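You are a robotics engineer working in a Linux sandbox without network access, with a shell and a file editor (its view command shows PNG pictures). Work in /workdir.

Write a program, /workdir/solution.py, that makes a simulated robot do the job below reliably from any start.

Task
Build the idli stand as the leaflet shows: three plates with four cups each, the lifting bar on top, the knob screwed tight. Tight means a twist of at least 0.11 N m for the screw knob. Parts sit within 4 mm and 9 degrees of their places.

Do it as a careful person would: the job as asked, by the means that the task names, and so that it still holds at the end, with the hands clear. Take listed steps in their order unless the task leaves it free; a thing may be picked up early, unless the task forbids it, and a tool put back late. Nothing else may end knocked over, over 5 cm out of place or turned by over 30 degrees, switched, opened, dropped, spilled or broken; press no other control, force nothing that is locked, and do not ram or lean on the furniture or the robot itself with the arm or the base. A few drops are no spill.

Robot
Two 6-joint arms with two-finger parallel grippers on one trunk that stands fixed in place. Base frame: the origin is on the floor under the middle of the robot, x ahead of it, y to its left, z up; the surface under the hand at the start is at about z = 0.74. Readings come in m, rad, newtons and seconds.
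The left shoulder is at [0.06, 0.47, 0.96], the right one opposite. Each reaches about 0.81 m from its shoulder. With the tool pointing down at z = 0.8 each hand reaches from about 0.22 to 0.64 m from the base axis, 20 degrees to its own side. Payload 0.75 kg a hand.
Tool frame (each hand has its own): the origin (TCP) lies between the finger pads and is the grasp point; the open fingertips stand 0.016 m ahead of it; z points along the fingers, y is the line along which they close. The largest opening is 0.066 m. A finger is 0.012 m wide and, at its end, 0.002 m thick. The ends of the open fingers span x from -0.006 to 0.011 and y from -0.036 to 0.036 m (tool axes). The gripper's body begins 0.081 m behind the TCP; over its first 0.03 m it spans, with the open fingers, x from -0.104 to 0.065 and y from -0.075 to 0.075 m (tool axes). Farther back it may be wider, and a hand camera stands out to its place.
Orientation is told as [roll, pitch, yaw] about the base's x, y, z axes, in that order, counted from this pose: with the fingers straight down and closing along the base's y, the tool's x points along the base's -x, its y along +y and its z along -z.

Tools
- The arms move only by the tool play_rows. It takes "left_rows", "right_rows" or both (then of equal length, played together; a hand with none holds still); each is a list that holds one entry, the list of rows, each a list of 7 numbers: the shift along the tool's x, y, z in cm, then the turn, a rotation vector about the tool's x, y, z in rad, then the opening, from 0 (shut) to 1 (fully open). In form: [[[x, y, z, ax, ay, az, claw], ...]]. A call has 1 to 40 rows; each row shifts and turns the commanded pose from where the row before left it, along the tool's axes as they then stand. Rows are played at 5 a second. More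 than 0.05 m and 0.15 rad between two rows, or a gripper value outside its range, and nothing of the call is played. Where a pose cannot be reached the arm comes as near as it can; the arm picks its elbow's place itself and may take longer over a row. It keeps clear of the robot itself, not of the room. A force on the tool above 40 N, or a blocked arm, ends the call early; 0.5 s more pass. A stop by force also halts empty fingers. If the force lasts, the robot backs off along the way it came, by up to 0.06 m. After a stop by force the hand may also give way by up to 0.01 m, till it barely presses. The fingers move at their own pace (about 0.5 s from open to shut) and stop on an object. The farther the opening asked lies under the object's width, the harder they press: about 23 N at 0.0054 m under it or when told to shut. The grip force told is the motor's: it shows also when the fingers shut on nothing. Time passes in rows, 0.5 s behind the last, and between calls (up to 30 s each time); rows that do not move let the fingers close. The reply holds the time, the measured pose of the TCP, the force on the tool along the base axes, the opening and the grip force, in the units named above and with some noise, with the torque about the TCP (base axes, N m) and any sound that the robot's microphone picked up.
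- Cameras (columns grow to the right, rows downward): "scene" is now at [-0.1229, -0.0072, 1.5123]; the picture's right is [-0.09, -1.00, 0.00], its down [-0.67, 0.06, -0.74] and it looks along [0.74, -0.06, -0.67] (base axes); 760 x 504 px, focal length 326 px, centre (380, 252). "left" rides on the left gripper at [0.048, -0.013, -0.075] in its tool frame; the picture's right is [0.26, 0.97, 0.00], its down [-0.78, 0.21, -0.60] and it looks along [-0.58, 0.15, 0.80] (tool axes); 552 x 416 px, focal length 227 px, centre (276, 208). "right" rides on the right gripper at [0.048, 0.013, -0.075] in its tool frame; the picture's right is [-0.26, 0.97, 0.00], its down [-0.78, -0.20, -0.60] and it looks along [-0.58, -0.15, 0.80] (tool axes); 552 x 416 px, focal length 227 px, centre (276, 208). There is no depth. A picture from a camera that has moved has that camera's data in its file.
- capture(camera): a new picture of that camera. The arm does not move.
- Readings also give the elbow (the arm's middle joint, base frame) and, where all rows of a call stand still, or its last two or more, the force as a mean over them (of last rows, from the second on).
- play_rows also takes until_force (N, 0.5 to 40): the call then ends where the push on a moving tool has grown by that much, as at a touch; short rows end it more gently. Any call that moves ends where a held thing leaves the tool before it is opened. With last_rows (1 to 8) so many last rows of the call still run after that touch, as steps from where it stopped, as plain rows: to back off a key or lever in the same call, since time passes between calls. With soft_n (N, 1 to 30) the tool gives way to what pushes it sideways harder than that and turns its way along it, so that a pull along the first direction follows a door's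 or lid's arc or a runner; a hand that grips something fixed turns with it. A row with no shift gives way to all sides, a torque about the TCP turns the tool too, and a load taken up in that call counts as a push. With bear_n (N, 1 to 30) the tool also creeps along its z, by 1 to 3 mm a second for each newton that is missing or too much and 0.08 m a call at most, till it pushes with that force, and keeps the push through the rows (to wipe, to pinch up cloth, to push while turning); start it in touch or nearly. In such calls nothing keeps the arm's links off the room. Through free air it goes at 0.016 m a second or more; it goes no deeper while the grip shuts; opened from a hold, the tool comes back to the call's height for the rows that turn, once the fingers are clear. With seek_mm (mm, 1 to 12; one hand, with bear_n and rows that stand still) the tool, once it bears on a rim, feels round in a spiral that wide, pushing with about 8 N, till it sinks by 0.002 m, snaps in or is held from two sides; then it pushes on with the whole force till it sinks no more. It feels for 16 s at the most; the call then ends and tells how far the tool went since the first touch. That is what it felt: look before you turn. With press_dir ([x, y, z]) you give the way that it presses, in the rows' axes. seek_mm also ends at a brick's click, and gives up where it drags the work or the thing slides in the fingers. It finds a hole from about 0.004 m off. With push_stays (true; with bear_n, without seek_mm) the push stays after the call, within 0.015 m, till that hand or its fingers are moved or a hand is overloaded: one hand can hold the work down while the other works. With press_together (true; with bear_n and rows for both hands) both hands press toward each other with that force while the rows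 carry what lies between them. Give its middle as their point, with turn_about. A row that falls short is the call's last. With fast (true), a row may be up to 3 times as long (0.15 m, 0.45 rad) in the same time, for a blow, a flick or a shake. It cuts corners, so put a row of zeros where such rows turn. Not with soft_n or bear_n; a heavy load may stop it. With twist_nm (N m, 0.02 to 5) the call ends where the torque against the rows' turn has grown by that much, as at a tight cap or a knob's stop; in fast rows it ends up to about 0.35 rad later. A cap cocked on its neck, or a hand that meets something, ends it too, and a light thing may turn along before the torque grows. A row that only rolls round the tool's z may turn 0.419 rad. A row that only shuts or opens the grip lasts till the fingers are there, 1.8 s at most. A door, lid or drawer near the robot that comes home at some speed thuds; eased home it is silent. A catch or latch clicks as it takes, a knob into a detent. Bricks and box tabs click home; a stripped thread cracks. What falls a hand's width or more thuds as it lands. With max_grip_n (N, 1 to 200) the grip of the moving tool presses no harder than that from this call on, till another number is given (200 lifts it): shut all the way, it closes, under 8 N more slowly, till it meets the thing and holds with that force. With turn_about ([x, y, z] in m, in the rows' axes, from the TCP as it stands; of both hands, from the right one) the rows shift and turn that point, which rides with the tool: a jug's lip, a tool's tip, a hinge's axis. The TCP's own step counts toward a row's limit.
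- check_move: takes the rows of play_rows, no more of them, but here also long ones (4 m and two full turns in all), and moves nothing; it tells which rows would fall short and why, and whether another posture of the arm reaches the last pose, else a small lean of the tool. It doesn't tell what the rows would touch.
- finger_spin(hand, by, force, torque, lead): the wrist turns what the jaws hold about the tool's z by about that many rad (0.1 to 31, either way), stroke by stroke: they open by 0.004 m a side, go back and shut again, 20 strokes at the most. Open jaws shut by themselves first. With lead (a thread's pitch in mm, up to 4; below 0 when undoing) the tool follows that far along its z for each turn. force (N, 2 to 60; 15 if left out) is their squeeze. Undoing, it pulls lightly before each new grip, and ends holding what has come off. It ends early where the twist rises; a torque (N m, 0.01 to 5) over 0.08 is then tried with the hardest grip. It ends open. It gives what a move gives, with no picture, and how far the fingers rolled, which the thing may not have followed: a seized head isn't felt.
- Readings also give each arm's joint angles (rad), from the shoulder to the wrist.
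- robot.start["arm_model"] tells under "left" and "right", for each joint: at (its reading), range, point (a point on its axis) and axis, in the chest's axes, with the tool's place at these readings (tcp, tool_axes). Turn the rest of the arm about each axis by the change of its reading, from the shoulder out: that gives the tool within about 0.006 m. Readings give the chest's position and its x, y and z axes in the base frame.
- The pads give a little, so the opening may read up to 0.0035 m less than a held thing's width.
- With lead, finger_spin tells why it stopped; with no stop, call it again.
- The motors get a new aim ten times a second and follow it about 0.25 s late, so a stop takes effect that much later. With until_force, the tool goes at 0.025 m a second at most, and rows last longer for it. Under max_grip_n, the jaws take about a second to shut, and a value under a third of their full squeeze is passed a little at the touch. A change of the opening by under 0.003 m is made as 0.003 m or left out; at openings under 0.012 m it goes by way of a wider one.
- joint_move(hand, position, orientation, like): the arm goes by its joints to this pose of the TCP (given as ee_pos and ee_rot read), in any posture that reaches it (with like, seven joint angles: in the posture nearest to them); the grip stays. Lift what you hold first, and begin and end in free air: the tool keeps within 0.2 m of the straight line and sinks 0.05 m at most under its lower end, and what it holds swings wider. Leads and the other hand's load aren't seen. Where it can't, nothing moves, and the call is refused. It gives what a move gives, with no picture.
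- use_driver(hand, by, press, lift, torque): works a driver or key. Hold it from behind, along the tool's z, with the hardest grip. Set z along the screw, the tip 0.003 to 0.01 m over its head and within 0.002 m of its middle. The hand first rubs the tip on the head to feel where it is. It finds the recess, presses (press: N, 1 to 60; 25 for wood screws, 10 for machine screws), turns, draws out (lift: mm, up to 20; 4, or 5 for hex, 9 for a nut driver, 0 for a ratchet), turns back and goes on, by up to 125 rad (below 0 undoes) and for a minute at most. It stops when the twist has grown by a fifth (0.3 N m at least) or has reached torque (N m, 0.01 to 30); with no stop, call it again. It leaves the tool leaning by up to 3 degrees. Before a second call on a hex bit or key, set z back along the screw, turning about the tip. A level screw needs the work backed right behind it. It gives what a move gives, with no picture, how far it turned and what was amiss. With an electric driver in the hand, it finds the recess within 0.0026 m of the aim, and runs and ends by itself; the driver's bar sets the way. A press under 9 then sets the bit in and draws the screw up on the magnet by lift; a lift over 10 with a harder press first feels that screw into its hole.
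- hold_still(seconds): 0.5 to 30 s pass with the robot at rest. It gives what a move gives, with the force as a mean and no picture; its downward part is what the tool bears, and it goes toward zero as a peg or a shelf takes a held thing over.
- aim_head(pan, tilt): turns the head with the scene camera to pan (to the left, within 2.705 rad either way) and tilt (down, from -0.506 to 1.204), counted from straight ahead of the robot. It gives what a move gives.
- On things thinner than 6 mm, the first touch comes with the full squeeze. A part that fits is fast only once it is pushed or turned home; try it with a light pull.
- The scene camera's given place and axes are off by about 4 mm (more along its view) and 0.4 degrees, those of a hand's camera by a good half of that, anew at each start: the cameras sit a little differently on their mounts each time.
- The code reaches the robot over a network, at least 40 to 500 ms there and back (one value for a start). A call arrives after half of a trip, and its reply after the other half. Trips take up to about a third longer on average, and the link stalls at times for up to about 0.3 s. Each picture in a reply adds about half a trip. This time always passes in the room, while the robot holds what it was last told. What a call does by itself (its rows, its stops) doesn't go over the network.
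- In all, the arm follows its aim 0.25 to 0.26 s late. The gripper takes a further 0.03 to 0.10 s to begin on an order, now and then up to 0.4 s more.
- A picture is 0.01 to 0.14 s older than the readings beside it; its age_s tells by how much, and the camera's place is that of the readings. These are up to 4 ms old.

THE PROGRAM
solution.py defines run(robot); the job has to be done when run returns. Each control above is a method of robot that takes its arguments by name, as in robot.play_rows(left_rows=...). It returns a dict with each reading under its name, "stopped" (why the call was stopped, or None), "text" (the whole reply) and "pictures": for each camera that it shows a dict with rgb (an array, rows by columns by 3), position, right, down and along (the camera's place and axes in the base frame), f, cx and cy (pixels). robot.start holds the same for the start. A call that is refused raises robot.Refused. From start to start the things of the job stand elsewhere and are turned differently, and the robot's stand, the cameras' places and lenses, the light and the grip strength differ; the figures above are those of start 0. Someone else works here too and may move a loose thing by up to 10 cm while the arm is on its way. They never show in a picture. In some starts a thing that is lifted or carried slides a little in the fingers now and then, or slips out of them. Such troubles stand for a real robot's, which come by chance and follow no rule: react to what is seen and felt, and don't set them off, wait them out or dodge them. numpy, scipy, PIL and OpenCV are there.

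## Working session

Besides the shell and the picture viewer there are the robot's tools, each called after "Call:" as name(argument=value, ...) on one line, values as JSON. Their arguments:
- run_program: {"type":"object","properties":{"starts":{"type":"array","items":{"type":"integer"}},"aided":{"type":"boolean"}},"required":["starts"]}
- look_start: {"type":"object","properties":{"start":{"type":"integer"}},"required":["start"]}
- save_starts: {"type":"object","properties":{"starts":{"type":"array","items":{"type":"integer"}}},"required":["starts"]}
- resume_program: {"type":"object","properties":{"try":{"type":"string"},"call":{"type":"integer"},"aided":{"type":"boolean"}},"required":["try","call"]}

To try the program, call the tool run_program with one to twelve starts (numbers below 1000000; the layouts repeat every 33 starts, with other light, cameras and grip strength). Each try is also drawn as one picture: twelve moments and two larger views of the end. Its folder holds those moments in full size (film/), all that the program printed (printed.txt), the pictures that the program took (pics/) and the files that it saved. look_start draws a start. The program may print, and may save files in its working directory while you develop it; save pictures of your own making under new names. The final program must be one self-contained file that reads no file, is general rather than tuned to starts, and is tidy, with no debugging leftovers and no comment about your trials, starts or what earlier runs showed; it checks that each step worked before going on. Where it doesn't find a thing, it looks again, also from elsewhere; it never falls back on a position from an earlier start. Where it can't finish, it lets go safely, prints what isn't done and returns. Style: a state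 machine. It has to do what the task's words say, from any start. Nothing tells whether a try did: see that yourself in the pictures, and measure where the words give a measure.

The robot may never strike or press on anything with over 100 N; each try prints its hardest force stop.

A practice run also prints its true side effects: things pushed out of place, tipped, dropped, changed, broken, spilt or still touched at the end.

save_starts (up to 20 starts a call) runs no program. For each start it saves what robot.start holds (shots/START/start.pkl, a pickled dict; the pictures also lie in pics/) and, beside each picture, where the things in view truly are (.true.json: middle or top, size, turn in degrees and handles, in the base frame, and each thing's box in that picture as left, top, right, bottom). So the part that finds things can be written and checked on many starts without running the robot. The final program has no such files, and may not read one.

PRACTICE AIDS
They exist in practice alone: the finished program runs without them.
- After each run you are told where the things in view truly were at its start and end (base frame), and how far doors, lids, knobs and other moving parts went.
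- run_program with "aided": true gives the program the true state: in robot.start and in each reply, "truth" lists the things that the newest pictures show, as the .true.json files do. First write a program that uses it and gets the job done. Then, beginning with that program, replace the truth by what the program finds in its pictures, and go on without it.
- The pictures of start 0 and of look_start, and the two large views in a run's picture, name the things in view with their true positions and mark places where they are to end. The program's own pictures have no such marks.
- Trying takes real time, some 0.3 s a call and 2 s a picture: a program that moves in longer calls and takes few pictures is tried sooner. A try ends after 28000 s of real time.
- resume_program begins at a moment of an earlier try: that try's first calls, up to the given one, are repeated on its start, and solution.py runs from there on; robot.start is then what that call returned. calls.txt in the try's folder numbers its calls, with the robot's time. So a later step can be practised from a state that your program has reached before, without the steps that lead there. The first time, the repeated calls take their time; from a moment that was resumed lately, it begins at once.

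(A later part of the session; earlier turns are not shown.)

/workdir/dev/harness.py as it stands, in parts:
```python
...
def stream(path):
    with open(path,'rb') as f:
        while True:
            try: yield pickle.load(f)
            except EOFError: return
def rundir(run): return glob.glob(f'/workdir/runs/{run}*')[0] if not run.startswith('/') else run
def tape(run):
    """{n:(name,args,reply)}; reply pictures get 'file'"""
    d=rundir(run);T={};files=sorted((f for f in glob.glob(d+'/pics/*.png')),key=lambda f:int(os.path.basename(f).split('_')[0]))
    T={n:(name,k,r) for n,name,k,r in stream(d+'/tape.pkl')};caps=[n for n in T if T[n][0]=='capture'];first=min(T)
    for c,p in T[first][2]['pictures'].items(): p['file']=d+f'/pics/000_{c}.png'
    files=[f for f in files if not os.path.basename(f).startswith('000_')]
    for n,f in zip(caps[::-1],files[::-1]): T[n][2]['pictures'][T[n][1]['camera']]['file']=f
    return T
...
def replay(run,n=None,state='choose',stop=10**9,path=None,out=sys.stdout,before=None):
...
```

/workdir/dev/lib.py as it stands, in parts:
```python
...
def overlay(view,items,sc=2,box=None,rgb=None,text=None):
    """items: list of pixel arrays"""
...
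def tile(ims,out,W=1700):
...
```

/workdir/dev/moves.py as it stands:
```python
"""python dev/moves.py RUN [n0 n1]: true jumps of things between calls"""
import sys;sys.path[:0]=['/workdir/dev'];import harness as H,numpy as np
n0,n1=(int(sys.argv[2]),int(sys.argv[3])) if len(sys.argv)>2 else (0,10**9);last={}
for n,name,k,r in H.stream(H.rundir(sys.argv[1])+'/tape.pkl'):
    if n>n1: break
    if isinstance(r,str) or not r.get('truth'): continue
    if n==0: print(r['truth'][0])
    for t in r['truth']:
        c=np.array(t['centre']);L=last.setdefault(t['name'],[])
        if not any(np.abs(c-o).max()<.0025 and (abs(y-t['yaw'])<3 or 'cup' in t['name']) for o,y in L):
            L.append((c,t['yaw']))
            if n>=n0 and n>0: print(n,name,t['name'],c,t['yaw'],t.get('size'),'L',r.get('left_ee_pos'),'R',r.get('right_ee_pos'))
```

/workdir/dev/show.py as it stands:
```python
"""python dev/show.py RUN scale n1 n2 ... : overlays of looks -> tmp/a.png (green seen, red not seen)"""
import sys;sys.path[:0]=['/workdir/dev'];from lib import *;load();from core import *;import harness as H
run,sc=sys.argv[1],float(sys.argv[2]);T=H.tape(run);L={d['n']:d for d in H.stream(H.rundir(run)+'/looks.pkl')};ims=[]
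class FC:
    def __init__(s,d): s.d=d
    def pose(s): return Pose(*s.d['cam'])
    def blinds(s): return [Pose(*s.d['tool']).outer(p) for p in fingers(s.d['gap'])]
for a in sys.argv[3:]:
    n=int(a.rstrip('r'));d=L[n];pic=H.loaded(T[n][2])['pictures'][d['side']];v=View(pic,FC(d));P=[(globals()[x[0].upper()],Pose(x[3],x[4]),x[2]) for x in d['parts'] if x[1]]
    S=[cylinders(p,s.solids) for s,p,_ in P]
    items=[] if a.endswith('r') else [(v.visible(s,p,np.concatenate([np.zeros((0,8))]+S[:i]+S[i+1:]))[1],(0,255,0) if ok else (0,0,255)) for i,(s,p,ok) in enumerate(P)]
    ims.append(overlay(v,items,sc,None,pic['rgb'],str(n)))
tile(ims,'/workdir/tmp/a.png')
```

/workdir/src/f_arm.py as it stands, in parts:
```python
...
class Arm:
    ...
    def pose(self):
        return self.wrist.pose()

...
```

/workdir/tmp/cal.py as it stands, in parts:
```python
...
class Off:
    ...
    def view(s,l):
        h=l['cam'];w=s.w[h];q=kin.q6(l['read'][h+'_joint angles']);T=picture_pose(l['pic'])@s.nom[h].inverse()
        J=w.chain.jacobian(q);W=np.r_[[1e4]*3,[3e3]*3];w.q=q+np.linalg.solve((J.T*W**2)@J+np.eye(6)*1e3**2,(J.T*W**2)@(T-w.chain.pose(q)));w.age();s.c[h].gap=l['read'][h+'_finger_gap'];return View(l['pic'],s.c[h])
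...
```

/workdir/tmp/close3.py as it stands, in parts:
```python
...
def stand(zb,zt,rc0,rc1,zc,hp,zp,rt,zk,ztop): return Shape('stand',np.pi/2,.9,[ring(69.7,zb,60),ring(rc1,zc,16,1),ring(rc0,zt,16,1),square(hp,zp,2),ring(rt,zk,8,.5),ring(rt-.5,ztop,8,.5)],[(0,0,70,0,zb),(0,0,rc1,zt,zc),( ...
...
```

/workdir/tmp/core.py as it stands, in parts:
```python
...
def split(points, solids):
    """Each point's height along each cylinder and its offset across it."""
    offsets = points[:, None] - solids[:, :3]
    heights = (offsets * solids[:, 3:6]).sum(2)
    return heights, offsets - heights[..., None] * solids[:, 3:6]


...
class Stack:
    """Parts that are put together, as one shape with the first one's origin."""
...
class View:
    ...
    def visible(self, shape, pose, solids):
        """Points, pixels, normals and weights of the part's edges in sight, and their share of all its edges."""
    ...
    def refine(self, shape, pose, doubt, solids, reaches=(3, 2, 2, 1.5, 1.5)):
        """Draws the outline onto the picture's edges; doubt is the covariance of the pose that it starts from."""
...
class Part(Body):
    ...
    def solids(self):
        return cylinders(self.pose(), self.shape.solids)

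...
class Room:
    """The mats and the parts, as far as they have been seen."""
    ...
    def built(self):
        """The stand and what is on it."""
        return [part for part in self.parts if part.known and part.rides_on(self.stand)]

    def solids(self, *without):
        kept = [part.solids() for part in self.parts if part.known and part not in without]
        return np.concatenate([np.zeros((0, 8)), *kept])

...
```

Call:
run_program(starts=[3,4,6,7], aided=true)

```text
start 3: the program ran to its end; ended at 1332 s after 474 calls; force stops 0; side effects: none; picture: runs/018_start3/film.png
truly, at the start (base frame, m): idli stand middle [0.461, 0.012, 0.841], turned -14.0 degrees; idli plate middle [0.566, 0.428, 0.774], turned 99.0 degrees; idli cup middle [0.317, -0.148, 0.765], turned -90.0 degrees; idli cup middle [0.289, -0.24, 0.765], turned 96.0 degrees; idli cup middle [0.294, -0.338, 0.765], turned 1.0 degrees; idli cup middle [0.426, -0.397, 0.756], turned 105.0 degrees; idli plate middle [0.523, 0.204, 0.774], turned -79.0 degrees; idli cup middle [0.397, -0.23, 0.765], turned -90.0 degrees; idli cup middle [0.397, -0.312, 0.765], turned -90.0 degrees; idli cup middle [0.499, -0.151, 0.765], turned -23.0 degrees; idli cup middle [0.498, -0.229, 0.765], turned 73.0 degrees; idli plate middle [0.351, 0.376, 0.774], turned -68.0 degrees; idli cup middle [0.507, -0.389, 0.756], turned 23.0 degrees; idli cup middle [0.589, -0.045, 0.756], turned -8.0 degrees; idli cup middle [0.586, -0.212, 0.765], turned -55.0 degrees; idli cup middle [0.598, -0.373, 0.756], turned -68.0 degrees
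truly, at the end (base frame, m): idli stand middle [0.348, -0.022, 0.841], turned -24.0 degrees; idli plate middle [0.348, -0.022, 0.891], turned 67.0 degrees; idli cup middle [0.303, -0.039, 0.768], turned 132.0 degrees; idli cup middle [0.394, -0.004, 0.868], turned 81.0 degrees; idli cup middle [0.33, 0.023, 0.868], turned 116.0 degrees; idli plate middle [0.348, -0.023, 0.791], turned -115.0 degrees; idli cup middle [0.364, -0.068, 0.768], turned -70.0 degrees; idli cup middle [0.333, 0.023, 0.768], turned 11.0 degrees; idli cup middle [0.328, 0.021, 0.818], turned 115.0 degrees; idli plate middle [0.347, -0.022, 0.841], turned -111.0 degrees; idli cup middle [0.366, -0.066, 0.868], turned 62.0 degrees; idli cup middle [0.304, -0.042, 0.818], turned -32.0 degrees; idli cup middle [0.305, -0.04, 0.868], turned -27.0 degrees; lifting bar middle [0.348, -0.022, 0.922], turned -109.0 degrees; screw knob middle [0.348, -0.022, 0.941], turned 4.0 degrees; green chopping board middle [0.437, 0.29, 0.744], turned -90.0 degrees
thread: the bore does not pass the shoulder of the post
The stand is built and the knob is tight.
seated 17 tight True troubles 1 real 1854 cpu 79

start 4: the program ran to its end; ended at 1134 s after 498 calls; force stops 0; side effects: none; picture: runs/018_start4/film.png
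truly, at the start (base frame, m): idli stand middle [0.417, 0.012, 0.841], turned 171.0 degrees; idli plate middle [0.567, 0.402, 0.774], turned 99.0 degrees; idli cup middle [0.308, -0.151, 0.765], turned -89.0 degrees; idli cup middle [0.28, -0.236, 0.765], turned -163.0 degrees; idli cup middle [0.484, -0.23, 0.765], turned -176.0 degrees; idli cup middle [0.388, -0.15, 0.765], turned -89.0 degrees; idli plate middle [0.523, 0.204, 0.774], turned -79.0 degrees; idli cup middle [0.376, -0.313, 0.765], turned 168.0 degrees; idli cup middle [0.469, -0.404, 0.756], turned 79.0 degrees; idli cup middle [0.468, -0.149, 0.765], turned -89.0 degrees; idli cup middle [0.352, -0.407, 0.756], turned -14.0 degrees; idli plate middle [0.351, 0.376, 0.774], turned -68.0 degrees; idli cup middle [0.47, -0.313, 0.765], turned -89.0 degrees; idli cup middle [0.586, -0.144, 0.765], turned 170.0 degrees; idli cup middle [0.615, -0.221, 0.756], turned 102.0 degrees; idli cup middle [0.706, -0.299, 0.756], turned -169.0 degrees
truly, at the end (base frame, m): idli stand middle [0.33, -0.005, 0.841], turned 150.0 degrees; idli plate middle [0.329, -0.005, 0.891], turned 58.0 degrees; idli cup middle [0.321, 0.044, 0.818], turned -132.0 degrees; idli plate middle [0.33, -0.006, 0.791], turned -124.0 degrees; idli cup middle [0.284, -0.014, 0.818], turned -154.0 degrees; idli cup middle [0.341, -0.05, 0.868], turned 111.0 degrees; idli cup middle [0.284, -0.014, 0.768], turned -65.0 degrees; idli cup middle [0.32, 0.043, 0.868], turned 57.0 degrees; idli plate middle [0.329, -0.005, 0.841], turned -125.0 degrees; idli cup middle [0.377, 0.007, 0.868], turned 132.0 degrees; idli cup middle [0.281, -0.016, 0.868], turned -140.0 degrees; lifting bar middle [0.329, -0.006, 0.922], turned 147.0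 degrees; screw knob middle [0.33, -0.005, 0.941], turned 112.0 degrees; green chopping board middle [0.437, 0.29, 0.744], turned -90.0 degrees; blue chopping board middle [0.429, -0.232, 0.744], turned -89.0 degrees
carry: the stand is not where it was
carry: the plate is not held as it was
fetch: the plate is not where it was
verify: the knob does not sit right
The stand is built and the knob is tight.
seated 17 tight True troubles 4 real 1612 cpu 98

start 6: the program ran to its end; ended at 1243 s after 493 calls; force stops 0; side effects: none; picture: runs/018_start6/film.png
truly, at the start (base frame, m): idli stand middle [0.577, -0.035, 0.841], turned 7.0 degrees; idli plate middle [0.656, 0.416, 0.773], turned 6.0 degrees; idli cup middle [0.386, -0.204, 0.765], turned 161.0 degrees; idli cup middle [0.393, -0.283, 0.765], turned -75.0 degrees; idli cup middle [0.378, -0.439, 0.756], turned -33.0 degrees; idli cup middle [0.497, -0.198, 0.765], turned -90.0 degrees; idli plate middle [0.623, 0.154, 0.774], turned -79.0 degrees; idli cup middle [0.512, -0.335, 0.765], turned 5.0 degrees; idli cup middle [0.501, -0.448, 0.756], turned 121.0 degrees; idli cup middle [0.586, -0.452, 0.756], turned -164.0 degrees; idli cup middle [0.574, -0.244, 0.765], turned -147.0 degrees; idli plate middle [0.461, 0.354, 0.774], turned 169.0 degrees; idli cup middle [0.577, -0.362, 0.765], turned -90.0 degrees; idli cup middle [0.613, -0.161, 0.765], turned -15.0 degrees; idli cup middle [0.757, -0.299, 0.756], turned -155.0 degrees; idli cup middle [0.669, -0.358, 0.765], turned -117.0 degrees
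truly, at the end (base frame, m): idli stand middle [0.42, -0.057, 0.841], turned -44.0 degrees; idli plate middle [0.42, -0.057, 0.891], turned -42.0 degrees; idli cup middle [0.374, -0.058, 0.768], turned -50.0 degrees; idli cup middle [0.372, -0.06, 0.818], turned 30.0 degrees; idli plate middle [0.42, -0.057, 0.791], turned -133.0 degrees; idli cup middle [0.418, -0.011, 0.818], turned 48.0 degrees; idli cup middle [0.468, -0.054, 0.868], turned -170.0 degrees; idli cup middle [0.372, -0.062, 0.868], turned -119.0 degrees; idli plate middle [0.42, -0.057, 0.841], turned 138.0 degrees; idli cup middle [0.422, -0.103, 0.818], turned -78.0 degrees; idli cup middle [0.421, -0.103, 0.768], turned 16.0 degrees; idli cup middle [0.423, -0.105, 0.868], turned -107.0 degrees; idli cup middle [0.418, -0.008, 0.868], turned -85.0 degrees; lifting bar middle [0.42, -0.057, 0.922], turned -45.0 degrees; screw knob middle [0.42, -0.057, 0.941], turned -8.0 degrees
carry: the cup is not held as it was
carry: the cup is not held as it was
fetch: the right arm was stopped: stopped in row 5 (right hand): the held thing left the tool; the commanded pose is now the measured one
carry: the cup is not held as it was
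carry: the cup is not held as it was
carry: the cup is not held as it was
The stand is built and the knob is tight.
seated 17 tight True troubles 6 real 1692 cpu 90

start 7: the program ran to its end; ended at 1262 s after 476 calls; force stops 0; side effects: none; picture: runs/018_start7/film.png
truly, at the start (base frame, m): idli stand middle [0.409, -0.086, 0.841], turned -81.0 degrees; idli plate middle [0.575, 0.294, 0.774], turned -178.0 degrees; idli cup middle [0.316, -0.263, 0.765], turned -91.0 degrees; idli cup middle [0.453, -0.49, 0.756], turned -50.0 degrees; idli cup middle [0.295, -0.462, 0.765], turned -16.0 degrees; idli cup middle [0.396, -0.264, 0.765], turned -91.0 degrees; idli plate middle [0.526, 0.099, 0.774], turned -81.0 degrees; idli cup middle [0.395, -0.346, 0.765], turned -91.0 degrees; idli cup middle [0.394, -0.428, 0.765], turned -91.0 degrees; idli cup middle [0.486, -0.258, 0.765], turned -89.0 degrees; idli cup middle [0.294, -0.348, 0.765], turned 152.0 degrees; idli plate middle [0.361, 0.277, 0.774], turned -70.0 degrees; idli cup middle [0.477, -0.367, 0.765], turned -141.0 degrees; idli cup middle [0.59, -0.135, 0.756], turned 109.0 degrees; idli cup middle [0.565, -0.331, 0.765], turned 34.0 degrees; idli cup middle [0.56, -0.5, 0.756], turned -63.0 degrees
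truly, at the end (base frame, m): idli stand middle [0.358, -0.088, 0.841], turned -41.0 degrees; idli plate middle [0.359, -0.088, 0.891], turned -133.0 degrees; idli cup middle [0.312, -0.09, 0.868], turned 22.0 degrees; idli cup middle [0.407, -0.086, 0.868], turned 65.0 degrees; idli plate middle [0.358, -0.089, 0.791], turned -130.0 degrees; idli cup middle [0.357, -0.04, 0.868], turned -32.0 degrees; idli cup middle [0.311, -0.093, 0.768], turned -56.0 degrees; idli plate middle [0.358, -0.089, 0.841], turned -40.0 degrees; idli cup middle [0.312, -0.092, 0.818], turned -105.0 degrees; idli cup middle [0.362, -0.135, 0.768], turned 149.0 degrees; idli cup middle [0.361, -0.136, 0.818], turned 68.0 degrees; idli cup middle [0.36, -0.137, 0.868], turned -16.0 degrees; lifting bar middle [0.358, -0.088, 0.922], turned -42.0 degrees; screw knob middle [0.358, -0.088, 0.941], turned 108.0 degrees; blue chopping board middle [0.435, -0.346, 0.744], turned -91.0 degrees
carry: the stand is not where it was
carry: the stand is not where it was
The stand is built and the knob is tight.
seated 17 tight True troubles 2 real 1707 cpu 108
```

View /workdir/runs/018_start3/film.png

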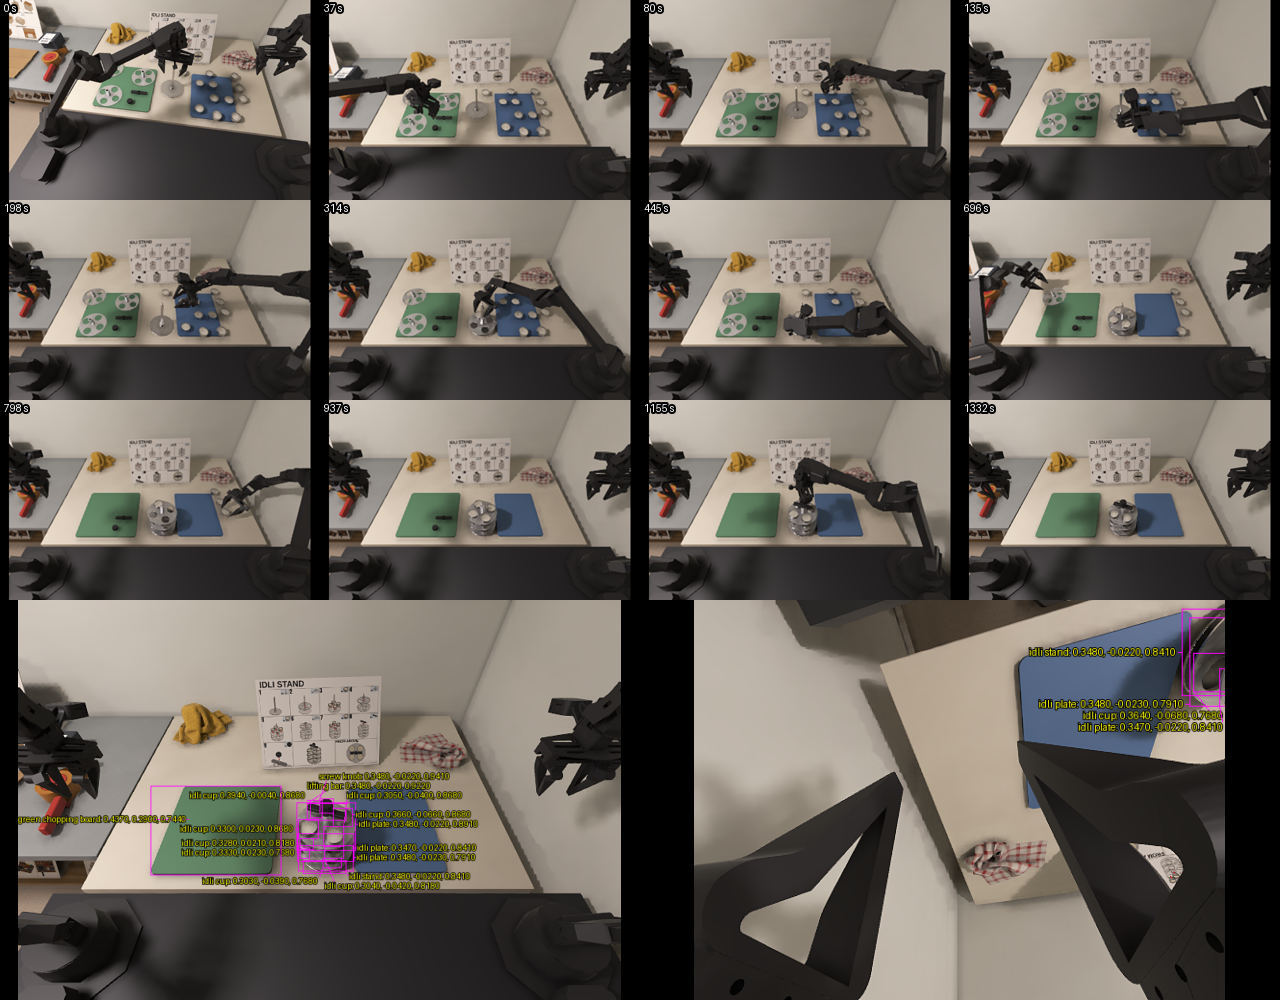

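```bash
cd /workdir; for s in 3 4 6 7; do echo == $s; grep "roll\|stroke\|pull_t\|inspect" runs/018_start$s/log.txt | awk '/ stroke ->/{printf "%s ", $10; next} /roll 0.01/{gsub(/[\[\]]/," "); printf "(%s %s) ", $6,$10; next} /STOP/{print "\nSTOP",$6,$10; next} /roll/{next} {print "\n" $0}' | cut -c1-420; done
```

```text
== 3

 401   1136 tighten -> stroke cpu 3.3 
193.5 193.8 192.7 192.3 191.2 190.6 190.1 
STOP 1.703 -0.22]
189.0 (1.698 -0.08) (1.700 0.05) (1.707 0.1) (1.714 0.14) (1.718 0.14) (1.734 0.18) (1.737 0.15) (1.746 0.22) (1.758 0.21) (1.765 0.25) 
 470   1321 pull_tight -> choose cpu 0.1 knob z 189.0 stand [ 0.341 -0.018  0.74 ] 163.6 tight True

 470   1321 choose -> inspect cpu 0.0 

 473   1326 inspect -> finish cpu 0.6 knob z 187.2 stand [ 0.342 -0.017  0.74 ] 164.3 tight True
== 4

 417    962 tighten -> stroke cpu 2.1 
194.2 193.6 193.8 193.1 192.4 191.5 190.1 
STOP 0.702 -0.12]
189.8 (0.690 -0.02) (0.690 0.14) (0.704 0.13) (0.708 0.14) (0.721 0.19) (0.725 0.21) (0.736 0.19) (0.748 0.17) (0.758 0.15) (0.769 0.2) (0.780 0.18) (0.790 0.2) (0.799 0.21) (0.808 0.2) (0.818 0.2) (0.826 0.22) (0.834 0.22) 
 494   1125 pull_tight -> choose cpu 0.1 knob z 189.8 stand [ 0.33  -0.005  0.74 ] -123.2 tight True

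 494   1125 choose -> inspect cpu 0.0 

 497   1129 inspect -> finish cpu 0.6 knob z 187.6 stand [ 0.33  -0.004  0.74 ] -123.4 tight True
== 6

 413   1052 tighten -> stroke cpu 2.4 
193.6 192.9 192.2 191.5 190.8 190.3 189.4 
STOP 0.690 -0.12
188.6 (0.685 0.01) (0.685 0.1) (0.688 0.21) (0.701 0.16) (0.706 0.14) (0.718 0.21) (0.729 0.2) (0.742 0.2) (0.746 0.21) (0.757 0.18) (0.768 0.23) (0.781 0.23) 
 489   1234 pull_tight -> choose cpu 0.1 knob z 188.6 stand [ 0.415 -0.066  0.74 ] -42.1 tight True

 489   1234 choose -> inspect cpu 0.0 

 492   1238 inspect -> finish cpu 0.5 knob z 187.8 stand [ 0.415 -0.067  0.74 ] -42.0 tight True
== 7

 403   1084 tighten -> stroke cpu 2.2 
193.8 193.2 192.8 191.8 191.3 190.2 189.7 
STOP 0.436 0.09
188.7 (0.432 0.06) (0.432 0.09) (0.439 0.17) (0.450 0.16) (0.458 0.19) (0.468 0.19) (0.483 0.19) (0.486 0.2) (0.497 0.18) (0.507 0.21) (0.521 0.17) (0.527 0.19) (0.537 0.21) (0.545 0.22) (0.560 0.2) 
 472   1252 pull_tight -> choose cpu 0.1 knob z 188.7 stand [ 0.353 -0.088  0.74 ] 139.4 tight True

 472   1252 choose -> inspect cpu 0.0 

 475   1257 inspect -> finish cpu 0.6 knob z 187.7 stand [ 0.353 -0.087  0.74 ] 139.1 tight True
```

```bash
cd /workdir && cat > tmp/kn.py <<'EOF'
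import sys;sys.path[:0]=['/workdir/dev'];import harness as H,numpy as np
run,n0=sys.argv[1],int(sys.argv[2])
for n,name,k,r in H.stream(H.rundir(run)+'/tape.pkl'):
    if n<n0 or isinstance(r,str) or name=='capture': continue
    t={x['name'].split()[-1]:x for x in r.get('truth') or []}
    print(n,'q5 %.3f'%r['right_joint angles'][6],'T',r['right_wrist_torque'][2],'grip',r['right_grip_force'],r['right_finger_gap'],'Fz',r['right_ft_force'][2],[(a,t[a]['yaw'],t[a]['centre'][2]) for a in('stand','bar','knob','plate') if a in t],'STOP' if r['stopped'] else '')
    if 'knob' in t and n==n0: print(t['knob'])
EOF
python tmp/kn.py 018_start4 472; python tmp/kn.py 018_start3 454 | cut -c1-150
```

```text
472 q5 -2.595 T -0.01 grip 9.3 0.0315 Fz -0.3 [('stand', 150.0, 0.841), ('bar', 147.0, 0.922), ('knob', -67.0, 0.941), ('plate', -124.0, 0.841)] 
{'name': 'screw knob', 'centre': [0.33, -0.005, 0.941], 'size': [0.032, 0.032, 0.026], 'yaw': -67.0, 'tilt': 0, 'foot_top_z': [0.928, 0.954]}
473 q5 0.702 T -0.12 grip 9.4 0.0307 Fz 5.7 [('stand', 150.0, 0.841), ('bar', 147.0, 0.922), ('knob', 119.0, 0.941), ('plate', -124.0, 0.841)] STOP
474 q5 0.691 T -0.14 grip 31.0 0.0301 Fz 2.1 [('stand', 150.0, 0.841), ('bar', 147.0, 0.922), ('knob', 119.0, 0.941), ('plate', -124.0, 0.841)] 
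475 q5 0.689 T -0.02 grip 31.0 0.0301 Fz 5.8 [('stand', 150.0, 0.841), ('bar', 147.0, 0.922), ('knob', 119.0, 0.941), ('plate', -124.0, 0.841)] 
476 q5 0.691 T 0.14 grip 31.1 0.0301 Fz 0.1 [('stand', 150.0, 0.841), ('bar', 147.0, 0.922), ('knob', 119.0, 0.941), ('plate', -124.0, 0.841)] 
477 q5 0.703 T 0.13 grip 31.1 0.0301 Fz 0.1 [('stand', 150.0, 0.841), ('bar', 147.0, 0.922), ('knob', 118.0, 0.941), ('plate', -124.0, 0.841)] 
478 q5 0.707 T 0.14 grip 31.4 0.0301 Fz 0.2 [('stand', 150.0, 0.841), ('bar', 147.0, 0.922), ('knob', 118.0, 0.941), ('plate', -124.0, 0.841)] 
479 q5 0.721 T 0.19 grip 30.9 0.0301 Fz 0.0 [('stand', 150.0, 0.841), ('bar', 147.0, 0.922), ('knob', 118.0, 0.941), ('plate', -124.0, 0.841)] 
480 q5 0.724 T 0.21 grip 30.8 0.0301 Fz 5.5 [('stand', 150.0, 0.841), ('bar', 147.0, 0.922), ('knob', 117.0, 0.941), ('plate', -124.0, 0.841)] 
481 q5 0.735 T 0.19 grip 31.4 0.0301 Fz -0.9 [('stand', 150.0, 0.841), ('bar', 147.0, 0.922), ('knob', 117.0, 0.941), ('plate', -124.0, 0.841)] 
482 q5 0.747 T 0.17 grip 30.8 0.0301 Fz 9.2 [('stand', 150.0, 0.841), ('bar', 147.0, 0.922), ('knob', 116.0, 0.941), ('plate', -124.0, 0.841)] 
483 q5 0.757 T 0.15 grip 31.0 0.0301 Fz -2.6 [('stand', 150.0, 0.841), ('bar', 147.0, 0.922), ('knob', 116.0, 0.941), ('plate', -124.0, 0.841)] 
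484 q5 0.768 T 0.2 grip 31.2 0.0301 Fz 8.3 [('stand', 150.0, 0.841), ('bar', 147.0, 0.922), ('knob', 115.0, 0.941), ('plate', -124.0, 0.841)] 
485 q5 0.778 T 0.18 grip 31.6 0.0301 Fz -1.0 [('stand', 150.0, 0.841), ('bar', 147.0, 0.922), ('knob', 115.0, 0.941), ('plate', -124.0, 0.841)] 
486 q5 0.789 T 0.2 grip 31.1 0.0301 Fz 8.4 [('stand', 150.0, 0.841), ('bar', 147.0, 0.922), ('knob', 114.0, 0.941), ('plate', -124.0, 0.841)] 
487 q5 0.798 T 0.21 grip 30.6 0.0301 Fz 9.9 [('stand', 150.0, 0.841), ('bar', 147.0, 0.922), ('knob', 114.0, 0.941), ('plate', -125.0, 0.841)] 
488 q5 0.806 T 0.2 grip 30.8 0.0301 Fz -1.0 [('stand', 150.0, 0.841), ('bar', 147.0, 0.922), ('knob', 113.0, 0.941), ('plate', -125.0, 0.841)] 
489 q5 0.819 T 0.2 grip 31.1 0.0301 Fz 0.1 [('stand', 150.0, 0.841), ('bar', 147.0, 0.922), ('knob', 113.0, 0.941), ('plate', -125.0, 0.841)] 
490 q5 0.826 T 0.22 grip 30.6 0.0301 Fz 2.4 [('stand', 150.0, 0.841), ('bar', 147.0, 0.922), ('knob', 112.0, 0.941), ('plate', -125.0, 0.841)] 
491 q5 0.833 T 0.22 grip 31.3 0.0301 Fz -0.7 [('stand', 150.0, 0.841), ('bar', 147.0, 0.922), ('knob', 112.0, 0.941), ('plate', -125.0, 0.841)] 
492 q5 0.850 T -0.01 grip 0.0 0.0563 Fz -2.5 [('stand', 150.0, 0.841), ('bar', 147.0, 0.922), ('knob', 112.0, 0.941), ('plate', -125.0, 0.841)] 
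493 q5 0.012 T -0.02 grip 0.1 0.0563 Fz 1.5 [('stand', 150.0, 0.841), ('bar', 147.0, 0.922), ('knob', 112.0, 0.941), ('plate', -125.0, 0.841)] 
494 q5 -0.026 T -0.02 grip 0.0 0.0563 Fz 0.9 [('stand', 150.0, 0.841), ('bar', 147.0, 0.922), ('knob', 112.0, 0.941), ('plate', -125.0, 0.841)] 
495 q5 -0.031 T -0.01 grip 0.0 0.0563 Fz 1.7 [('stand', 150.0, 0.841), ('bar', 147.0, 0.922), ('knob', 112.0, 0.941), ('plate', -125.0, 0.841)] 
496 q5 -1.061 T 0.08 grip 0.0 0.0563 Fz 1.1 [('stand', 150.0, 0.841), ('bar', 147.0, 0.922), ('knob', 112.0, 0.941), ('plate', -125.0, 0.841)] 
498 q5 0.016 T 0.0 grip 0.0 0.0563 Fz 1.6 [('stand', 150.0, 0.841), ('bar', 147.0, 0.922), ('knob', 112.0, 0.941), ('plate', -125.0, 0.841)] 
454 q5 -2.597 T 0.04 grip 0.0 0.0464 Fz 1.0 [('stand', -24.0, 0.841), ('bar', -109.0, 0.922), ('knob', -121.0, 0.941), ('plate', -111.0, 0.841)] 
{'name': 'screw knob', 'centre': [0.348, -0.022, 0.941], 'size': [0.032, 0.032, 0.026], 'yaw': -121.0, 'tilt': 0, 'foot_top_z': [0.928, 0.954]}
455 q5 -2.597 T -0.02 grip 10.4 0.0312 Fz -0.1 [('stand', -24.0, 0.841), ('bar', -109.0, 0.922), ('knob', -121.0, 0.941), ('plate', -111.0, 0.841)] 
456 q5 1.702 T -0.22 grip 10.9 0.0312 Fz 5.9 [('stand', -24.0, 0.841), ('bar', -109.0, 0.922), ('knob', 5.0, 0.941), ('plate', -111.0, 0.841)] STOP
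457 q5 1.696 T -0.07 grip 21.6 0.0304 Fz -3.2 [('stand', -24.0, 0.841), ('bar', -109.0, 0.922), ('knob', 5.0, 0.941), ('plate', -111.0, 0.841)] 
458 q5 1.696 T -0.08 grip 21.2 0.0304 Fz -2.7 [('stand', -24.0, 0.841), ('bar', -109.0, 0.922), ('knob', 5.0, 0.941), ('plate', -111.0, 0.841)] 
459 q5 1.698 T 0.05 grip 22.0 0.0304 Fz 7.9 [('stand', -24.0, 0.841), ('bar', -109.0, 0.922), ('knob', 5.0, 0.941), ('plate', -111.0, 0.841)] 
460 q5 1.705 T 0.1 grip 21.5 0.0304 Fz -7.4 [('stand', -24.0, 0.841), ('bar', -109.0, 0.922), ('knob', 5.0, 0.941), ('plate', -111.0, 0.841)] 
461 q5 1.714 T 0.14 grip 21.5 0.0304 Fz 7.5 [('stand', -24.0, 0.841), ('bar', -109.0, 0.922), ('knob', 5.0, 0.941), ('plate', -111.0, 0.841)] 
462 q5 1.717 T 0.14 grip 21.0 0.0304 Fz 1.5 [('stand', -24.0, 0.841), ('bar', -109.0, 0.922), ('knob', 5.0, 0.941), ('plate', -111.0, 0.841)] 
463 q5 1.733 T 0.18 grip 20.8 0.0304 Fz -2.5 [('stand', -24.0, 0.841), ('bar', -109.0, 0.922), ('knob', 5.0, 0.941), ('plate', -111.0, 0.841)] 
464 q5 1.737 T 0.15 grip 21.3 0.0304 Fz 0.6 [('stand', -24.0, 0.841), ('bar', -109.0, 0.922), ('knob', 5.0, 0.941), ('plate', -111.0, 0.841)] 
465 q5 1.745 T 0.22 grip 21.2 0.0304 Fz 1.3 [('stand', -24.0, 0.841), ('bar', -109.0, 0.922), ('knob', 5.0, 0.941), ('plate', -111.0, 0.841)] 
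466 q5 1.758 T 0.21 grip 21.3 0.0304 Fz -2.8 [('stand', -24.0, 0.841), ('bar', -109.0, 0.922), ('knob', 5.0, 0.941), ('plate', -111.0, 0.841)] 
467 q5 1.763 T 0.25 grip 20.9 0.0304 Fz 0.8 [('stand', -24.0, 0.841), ('bar', -109.0, 0.922), ('knob', 5.0, 0.941), ('plate', -111.0, 0.841)] 
468 q5 1.777 T 0.02 grip 0.0 0.0564 Fz -0.4 [('stand', -24.0, 0.841), ('bar', -109.0, 0.922), ('knob', 4.0, 0.941), ('plate', -111.0, 0.841)] 
469 q5 0.023 T -0.02 grip 0.1 0.0564 Fz 1.5 [('stand', -24.0, 0.841), ('bar', -109.0, 0.922), ('knob', 4.0, 0.941), ('plate', -111.0, 0.841)] 
470 q5 -0.026 T -0.02 grip 0.1 0.0564 Fz 0.0 [('stand', -24.0, 0.841), ('bar', -109.0, 0.922), ('knob', 4.0, 0.941), ('plate', -111.0, 0.841)] 
471 q5 -0.045 T -0.01 grip 0.0 0.0564 Fz -0.9 [('stand', -24.0, 0.841), ('bar', -109.0, 0.922), ('knob', 4.0, 0.941), ('plate', -111.0, 0.841)] 
472 q5 -0.916 T 0.07 grip 0.1 0.0564 Fz 1.3 [('stand', -24.0, 0.841), ('bar', -109.0, 0.922), ('knob', 4.0, 0.941), ('plate', -111.0, 0.841)] 
474 q5 0.120 T 0.03 grip 0.1 0.0564 Fz 1.9 [('stand', -24.0, 0.841), ('bar', -109.0, 0.922), ('knob', 4.0, 0.941), ('plate', -111.0, 0.841)] 
```

```bash
cd /workdir && cat > dev/trouble.sh <<'EOF'
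#!/bin/bash
# dev/trouble.sh RUN [before] [after]: log context of troubles
grep -v "  move\|  roll" runs/$1/log.txt | grep -B${2:-3} -A${3:-2} RAISED | sed 's/ cpu [0-9.]*//; s/; the commanded.*//' | cut -c1-${4:-150}
EOF
chmod +x dev/trouble.sh; for s in 3 4 7; do echo == $s; dev/trouble.sh 018_start$s 3 2; done; echo == 6; dev/trouble.sh 018_start6 3 0
```

```text
== 3
 332    963 carry -> thread gap 22.4 F [ 1.3 -0.7  2.9]
 337    973    look l B4:74 C12:84/2.9 C15:81 c17?:41/4.1
 343    985    look l P3:64/4.9 B4:81 C12:79/4.6 C15:80/5.6 C17:73/6.2
 356   1024 thread RAISED Trouble('the bore does not pass the shoulder of the post')
 357   1026 recover -> carry 
 358   1026    look l P3:70/2.5 B4:49/2.2 C15:76/4.2 C17:77/3.5
== 4
 157    379 fetch -> carry gap 21.3 F [-0.2  0.8 -4.6]
 158    379    look l P2:71
 160    387    look l P2:65
 161    387 carry RAISED Trouble('the stand is not where it was')
 162    390 recover -> carry 
 163    390    look l P2:62
 165    397    look l p2?:48 C15:65
 166    397    look l p2?:49 C15:67
 166    397 carry RAISED Trouble('the plate is not held as it was')
 166    397 recover -> carry 
 167    397    look l p2?:47 C15:64
--
 181    428 search -> choose 
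 181    428 choose -> fetch P2 at [0.558 0.03  0.74 ] tilt 0 left lean 55 worth 3.5 seat 5
 183    436    look l p2?:-2 c15?:35 c11?:31/1.5 c16?:28/1.5
 183    436 fetch RAISED Trouble('the plate is not where it was')
 185    441 recover -> choose 
 185    441 choose -> search 
--
 382    903 carry -> lower gap 31.0 F [ 0.3 -0.9  2. ]
 387    912 lower -> verify 
 388    912    look l B4:62/2.0 C17:58 C14:56 C13:59 K5:43/5.9 C16:63
 388    912 verify RAISED Trouble('the knob does not sit right')
 390    917 recover -> choose 
 390    917 choose -> fetch K5 at [ 0.326 -0.008  0.935] tilt 5 left lean 30 worth 4.4 seat 16
== 7
 172    470 fetch -> carry gap 20.7 F [ 0.3  0.7 -4.8]
 173    470    look l P1:72 P3:75
 175    479    look l P1:59
 176    479 carry RAISED Trouble('the stand is not where it was')
 177    483 recover -> carry 
 178    483    look l P1:66
--
 271    742 fetch -> carry gap 20.7 F [ 1.3 -0.7 -4.1]
 272    742    look l P3:71
 274    751    look l P3:70/6.9
 275    751 carry RAISED Trouble('the stand is not where it was')
 276    756 recover -> carry 
 277    756    look l P3:68
== 6
 104    278 fetch -> carry gap 48.3 F [ 0.4  0.6 -3.3]
 105    278    look r c7?:42/1.5 C8:68 C17:66 c9?:29/2.9 C13:51/2.2 c15?:45/2.2
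 106    278    look r c7?:39/1.5 C8:71 C17:66 c9?:28/2.4 c13?:48 c15?:38/2.3
 106    278 carry RAISED Trouble('the cup is not held as it was')
 106    278 recover -> carry 
 107    278    look r c7?:40/1.7 C8:69 C17:62 c9?:29/2.6 C13:50 c15?:35/2.1
 108    278    look r c7?:42/1.4 C8:71 C17:62 c9?:32/3.8 C13:50 c15?:38/2.0
 108    278 carry RAISED Trouble('the cup is not held as it was')
--
 117    299 search -> choose 
 117    299 choose -> fetch C7 at [ 0.484 -0.211  0.749] tilt 0 right lean 24 worth 3.4 seat 3
 119    304    look r C7:82/3.0 c6?:49/2.6 C10:65 C9:57/5.0 C17:50/2.8 C15:68/3.0 C16:52 C14:52
 122    314 fetch RAISED Trouble('the right arm was stopped: stopped in row 5 (right hand): the held thing left the tool
--
 217    571 fetch -> carry gap 47.4 F [-0.4  0.  -3.6]
 218    571    look r c9?:49 C12:61 C16:68 C13:63/1.3
 219    571    look r c9?:46 C12:62 C16:67 C13:62
 219    571 carry RAISED Trouble('the cup is not held as it was')
--
 237    629    look r C12:75 C16:54 C11:72
 239    634    look r P2:89 c12?:46 C10:82/1.8 B4:43
 240    634    look r P2:88 c12?:46 C10:80/2.0 B4:41
 240    634 carry RAISED Trouble('the cup is not held as it was')
 240    634 recover -> carry 
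 241    634    look r P2:86 c12?:45 C10:80 B4:41
 242    634    look r P2:85 c12?:46 C10:81 B4:41
 242    634 carry RAISED Trouble('the cup is not held as it was')
```

```bash
cd /workdir && python dev/show.py 018_start6 1 105 218 239 && mv tmp/a.png tmp/b.png && python dev/show.py 018_start4 1 165 183 388 && python - <<'EOF'
import cv2,numpy as np
a,b=cv2.imread('/workdir/tmp/a.png'),cv2.imread('/workdir/tmp/b.png');cv2.imwrite('/workdir/tmp/a.png',np.r_[b,a])
EOF
python dev/moves.py 018_start4 150 200 | cut -c1-120 | tail -n +2; python dev/moves.py 018_start7 165 280 | cut -c1-120 | grep stand | tail -n +2
```

```text
157 play_rows idli plate [0.353 0.375 0.845] -68.0 [0.152, 0.152, 0.05] L [0.3499, 0.3756, 0.8635] R [0.2615, -0.452, 1.
159 play_rows idli plate [ 0.329 -0.006  0.977] -127.0 [0.152, 0.152, 0.05] L [0.3284, -0.0016, 0.9949] R [0.2611, -0.45
164 play_rows idli plate [0.559 0.028 0.832] -150.0 [0.152, 0.152, 0.05] L [0.5603, 0.0357, 0.8508] R [0.2605, -0.452, 1
168 play_rows idli plate [0.557 0.029 0.829] -150.0 [0.152, 0.152, 0.05] L [0.5589, 0.0361, 0.8481] R [0.2605, -0.452, 1
170 play_rows idli plate [0.559 0.026 0.766] -151.0 [0.152, 0.152, 0.05] L [0.5605, 0.0337, 0.785] R [0.2604, -0.452, 1.
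182 play_rows idli plate [0.495 0.03  0.765] -151.0 [0.152, 0.152, 0.05] L [0.5572, 0.0718, 0.8401] R [0.262, -0.4507, 1
192 play_rows idli plate [0.497 0.031 0.833] -150.0 [0.152, 0.152, 0.05] L [0.4997, 0.0377, 0.8535] R [0.2614, -0.451, 1
194 play_rows idli plate [ 0.327 -0.005  0.975] -124.0 [0.152, 0.152, 0.05] L [0.327, -0.0005, 0.9948] R [0.2613, -0.451
197 play_rows idli plate [ 0.329 -0.005  0.969] -123.0 [0.152, 0.152, 0.05] L [0.3291, -0.0007, 0.9882] R [0.2612, -0.45
198 play_rows idli plate [ 0.329 -0.006  0.972] -123.0 [0.152, 0.152, 0.05] L [0.3293, -0.0015, 0.9914] R [0.2612, -0.45
```

View /workdir/tmp/a.png

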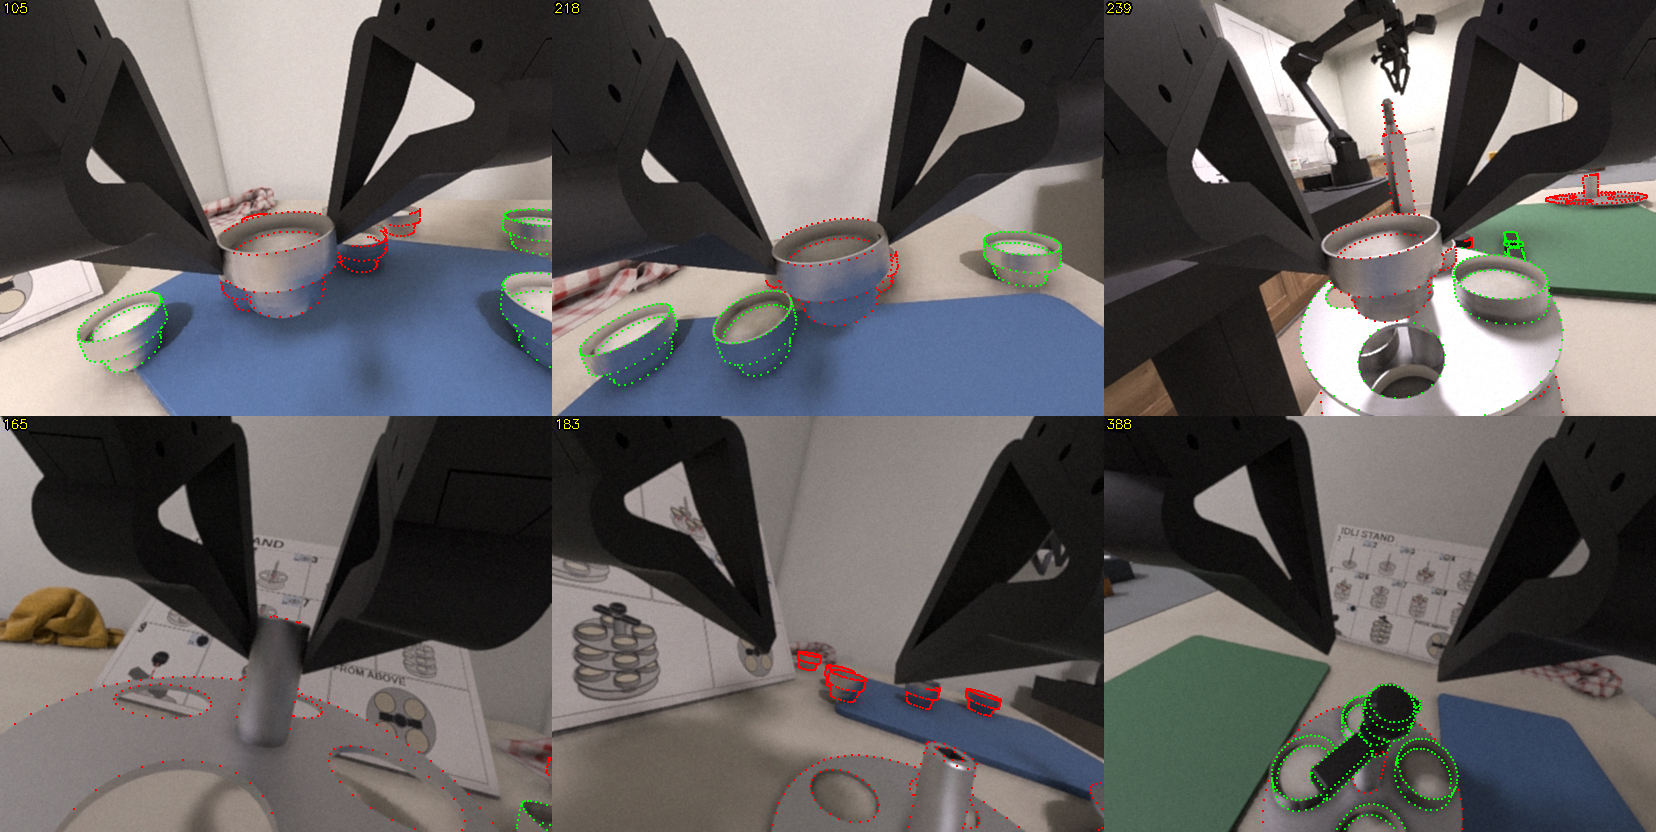

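```bash
cd /workdir && cat > tmp/fs.py <<'EOF'
import sys,io;sys.path[:0]=['/workdir/dev'];import harness as H,numpy as np,cv2;from lib import overlay,tile
ims=[]
def fix(C,job):
    old=C.Room.find_stand
    def f(room,view):
        st=C.Stack(room.built());last=room.stand.pose();sol=room.solids(*room.built());fit=view.refine(st,last,C.FLAT,sol);r=old(room,view)
        print(run,'last q %.2f share %.2f'%(fit.quality,fit.share),(fit.pose-last)[[0,1,5]]*[1e3,1e3,57],'->',r,(room.stand.pose()-last)[[0,1,5]]*[1e3,1e3,57])
        if len(ims)<6:
            u=view.visible(st,last,sol)[1];c=u.mean(0).astype(int);ims.append(overlay(view,[(u[::2],(0,0,255))],3,(c[0]-45,c[1]-75,c[0]+45,c[1]+45)))
        return r
    C.Room.find_stand=f
for run in('018_start4','018_start7','018_start3','018_start6'):
    T=H.tape(run);L=open(H.rundir(run)+'/log.txt').read().split('\n');last=None
    for l in L:
        if 'fetch -> carry' in l:
            n=int(l.split()[0]);s=[k for k in range(n,n+7) if T[k][0]=='capture' and T[k][1]['camera']=='scene']
            if s: H.replay(run,n,'carry',s[0],out=io.StringIO(),before=fix)
tile(ims,'/workdir/tmp/a.png')
EOF
timeout 500 python tmp/fs.py 2>&1 | grep "^018"
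```

```text
018_start4 last q 0.50 share 0.71 [-2.099 -0.998 -8.271] -> True [ -1.85   -1.149 -11.606]
018_start4 last q 0.28 share 0.81 [-1.322  2.451  0.944] -> False [0. 0. 0.]
018_start4 last q 0.39 share 0.79 [-0.906  1.361 -0.193] -> True [0. 0. 0.]
018_start4 last q 0.50 share 0.66 [-0.851  1.044  0.475] -> True [0. 0. 0.]
018_start7 last q 0.62 share 0.73 [-1.389 -0.204 -7.286] -> True [-1.389 -0.204 -7.286]
018_start7 last q 0.27 share 0.85 [-0.022  1.055  0.778] -> False [0. 0. 0.]
018_start7 last q 0.47 share 0.84 [ 0.175  0.751 -0.485] -> True [0. 0. 0.]
018_start7 last q 0.21 share 0.69 [-0.735  0.812  0.07 ] -> False [0. 0. 0.]
018_start7 last q 0.49 share 0.72 [-0.391  0.976 -0.041] -> True [0. 0. 0.]
018_start3 last q 0.55 share 0.72 [-1.181 -0.303  1.694] -> True [0. 0. 0.]
018_start3 last q 0.49 share 0.84 [-0.048  0.334 -0.049] -> True [0. 0. 0.]
018_start3 last q 0.51 share 0.71 [-0.534  0.575 -0.453] -> True [0. 0. 0.]
018_start6 last q 0.61 share 0.77 [-0.843  0.335 -4.708] -> True [0. 0. 0.]
018_start6 last q 0.45 share 0.91 [-0.275  0.796 -0.81 ] -> True [0. 0. 0.]
018_start6 last q 0.48 share 0.80 [-1.592  0.799 -0.615] -> True [0. 0. 0.]
```

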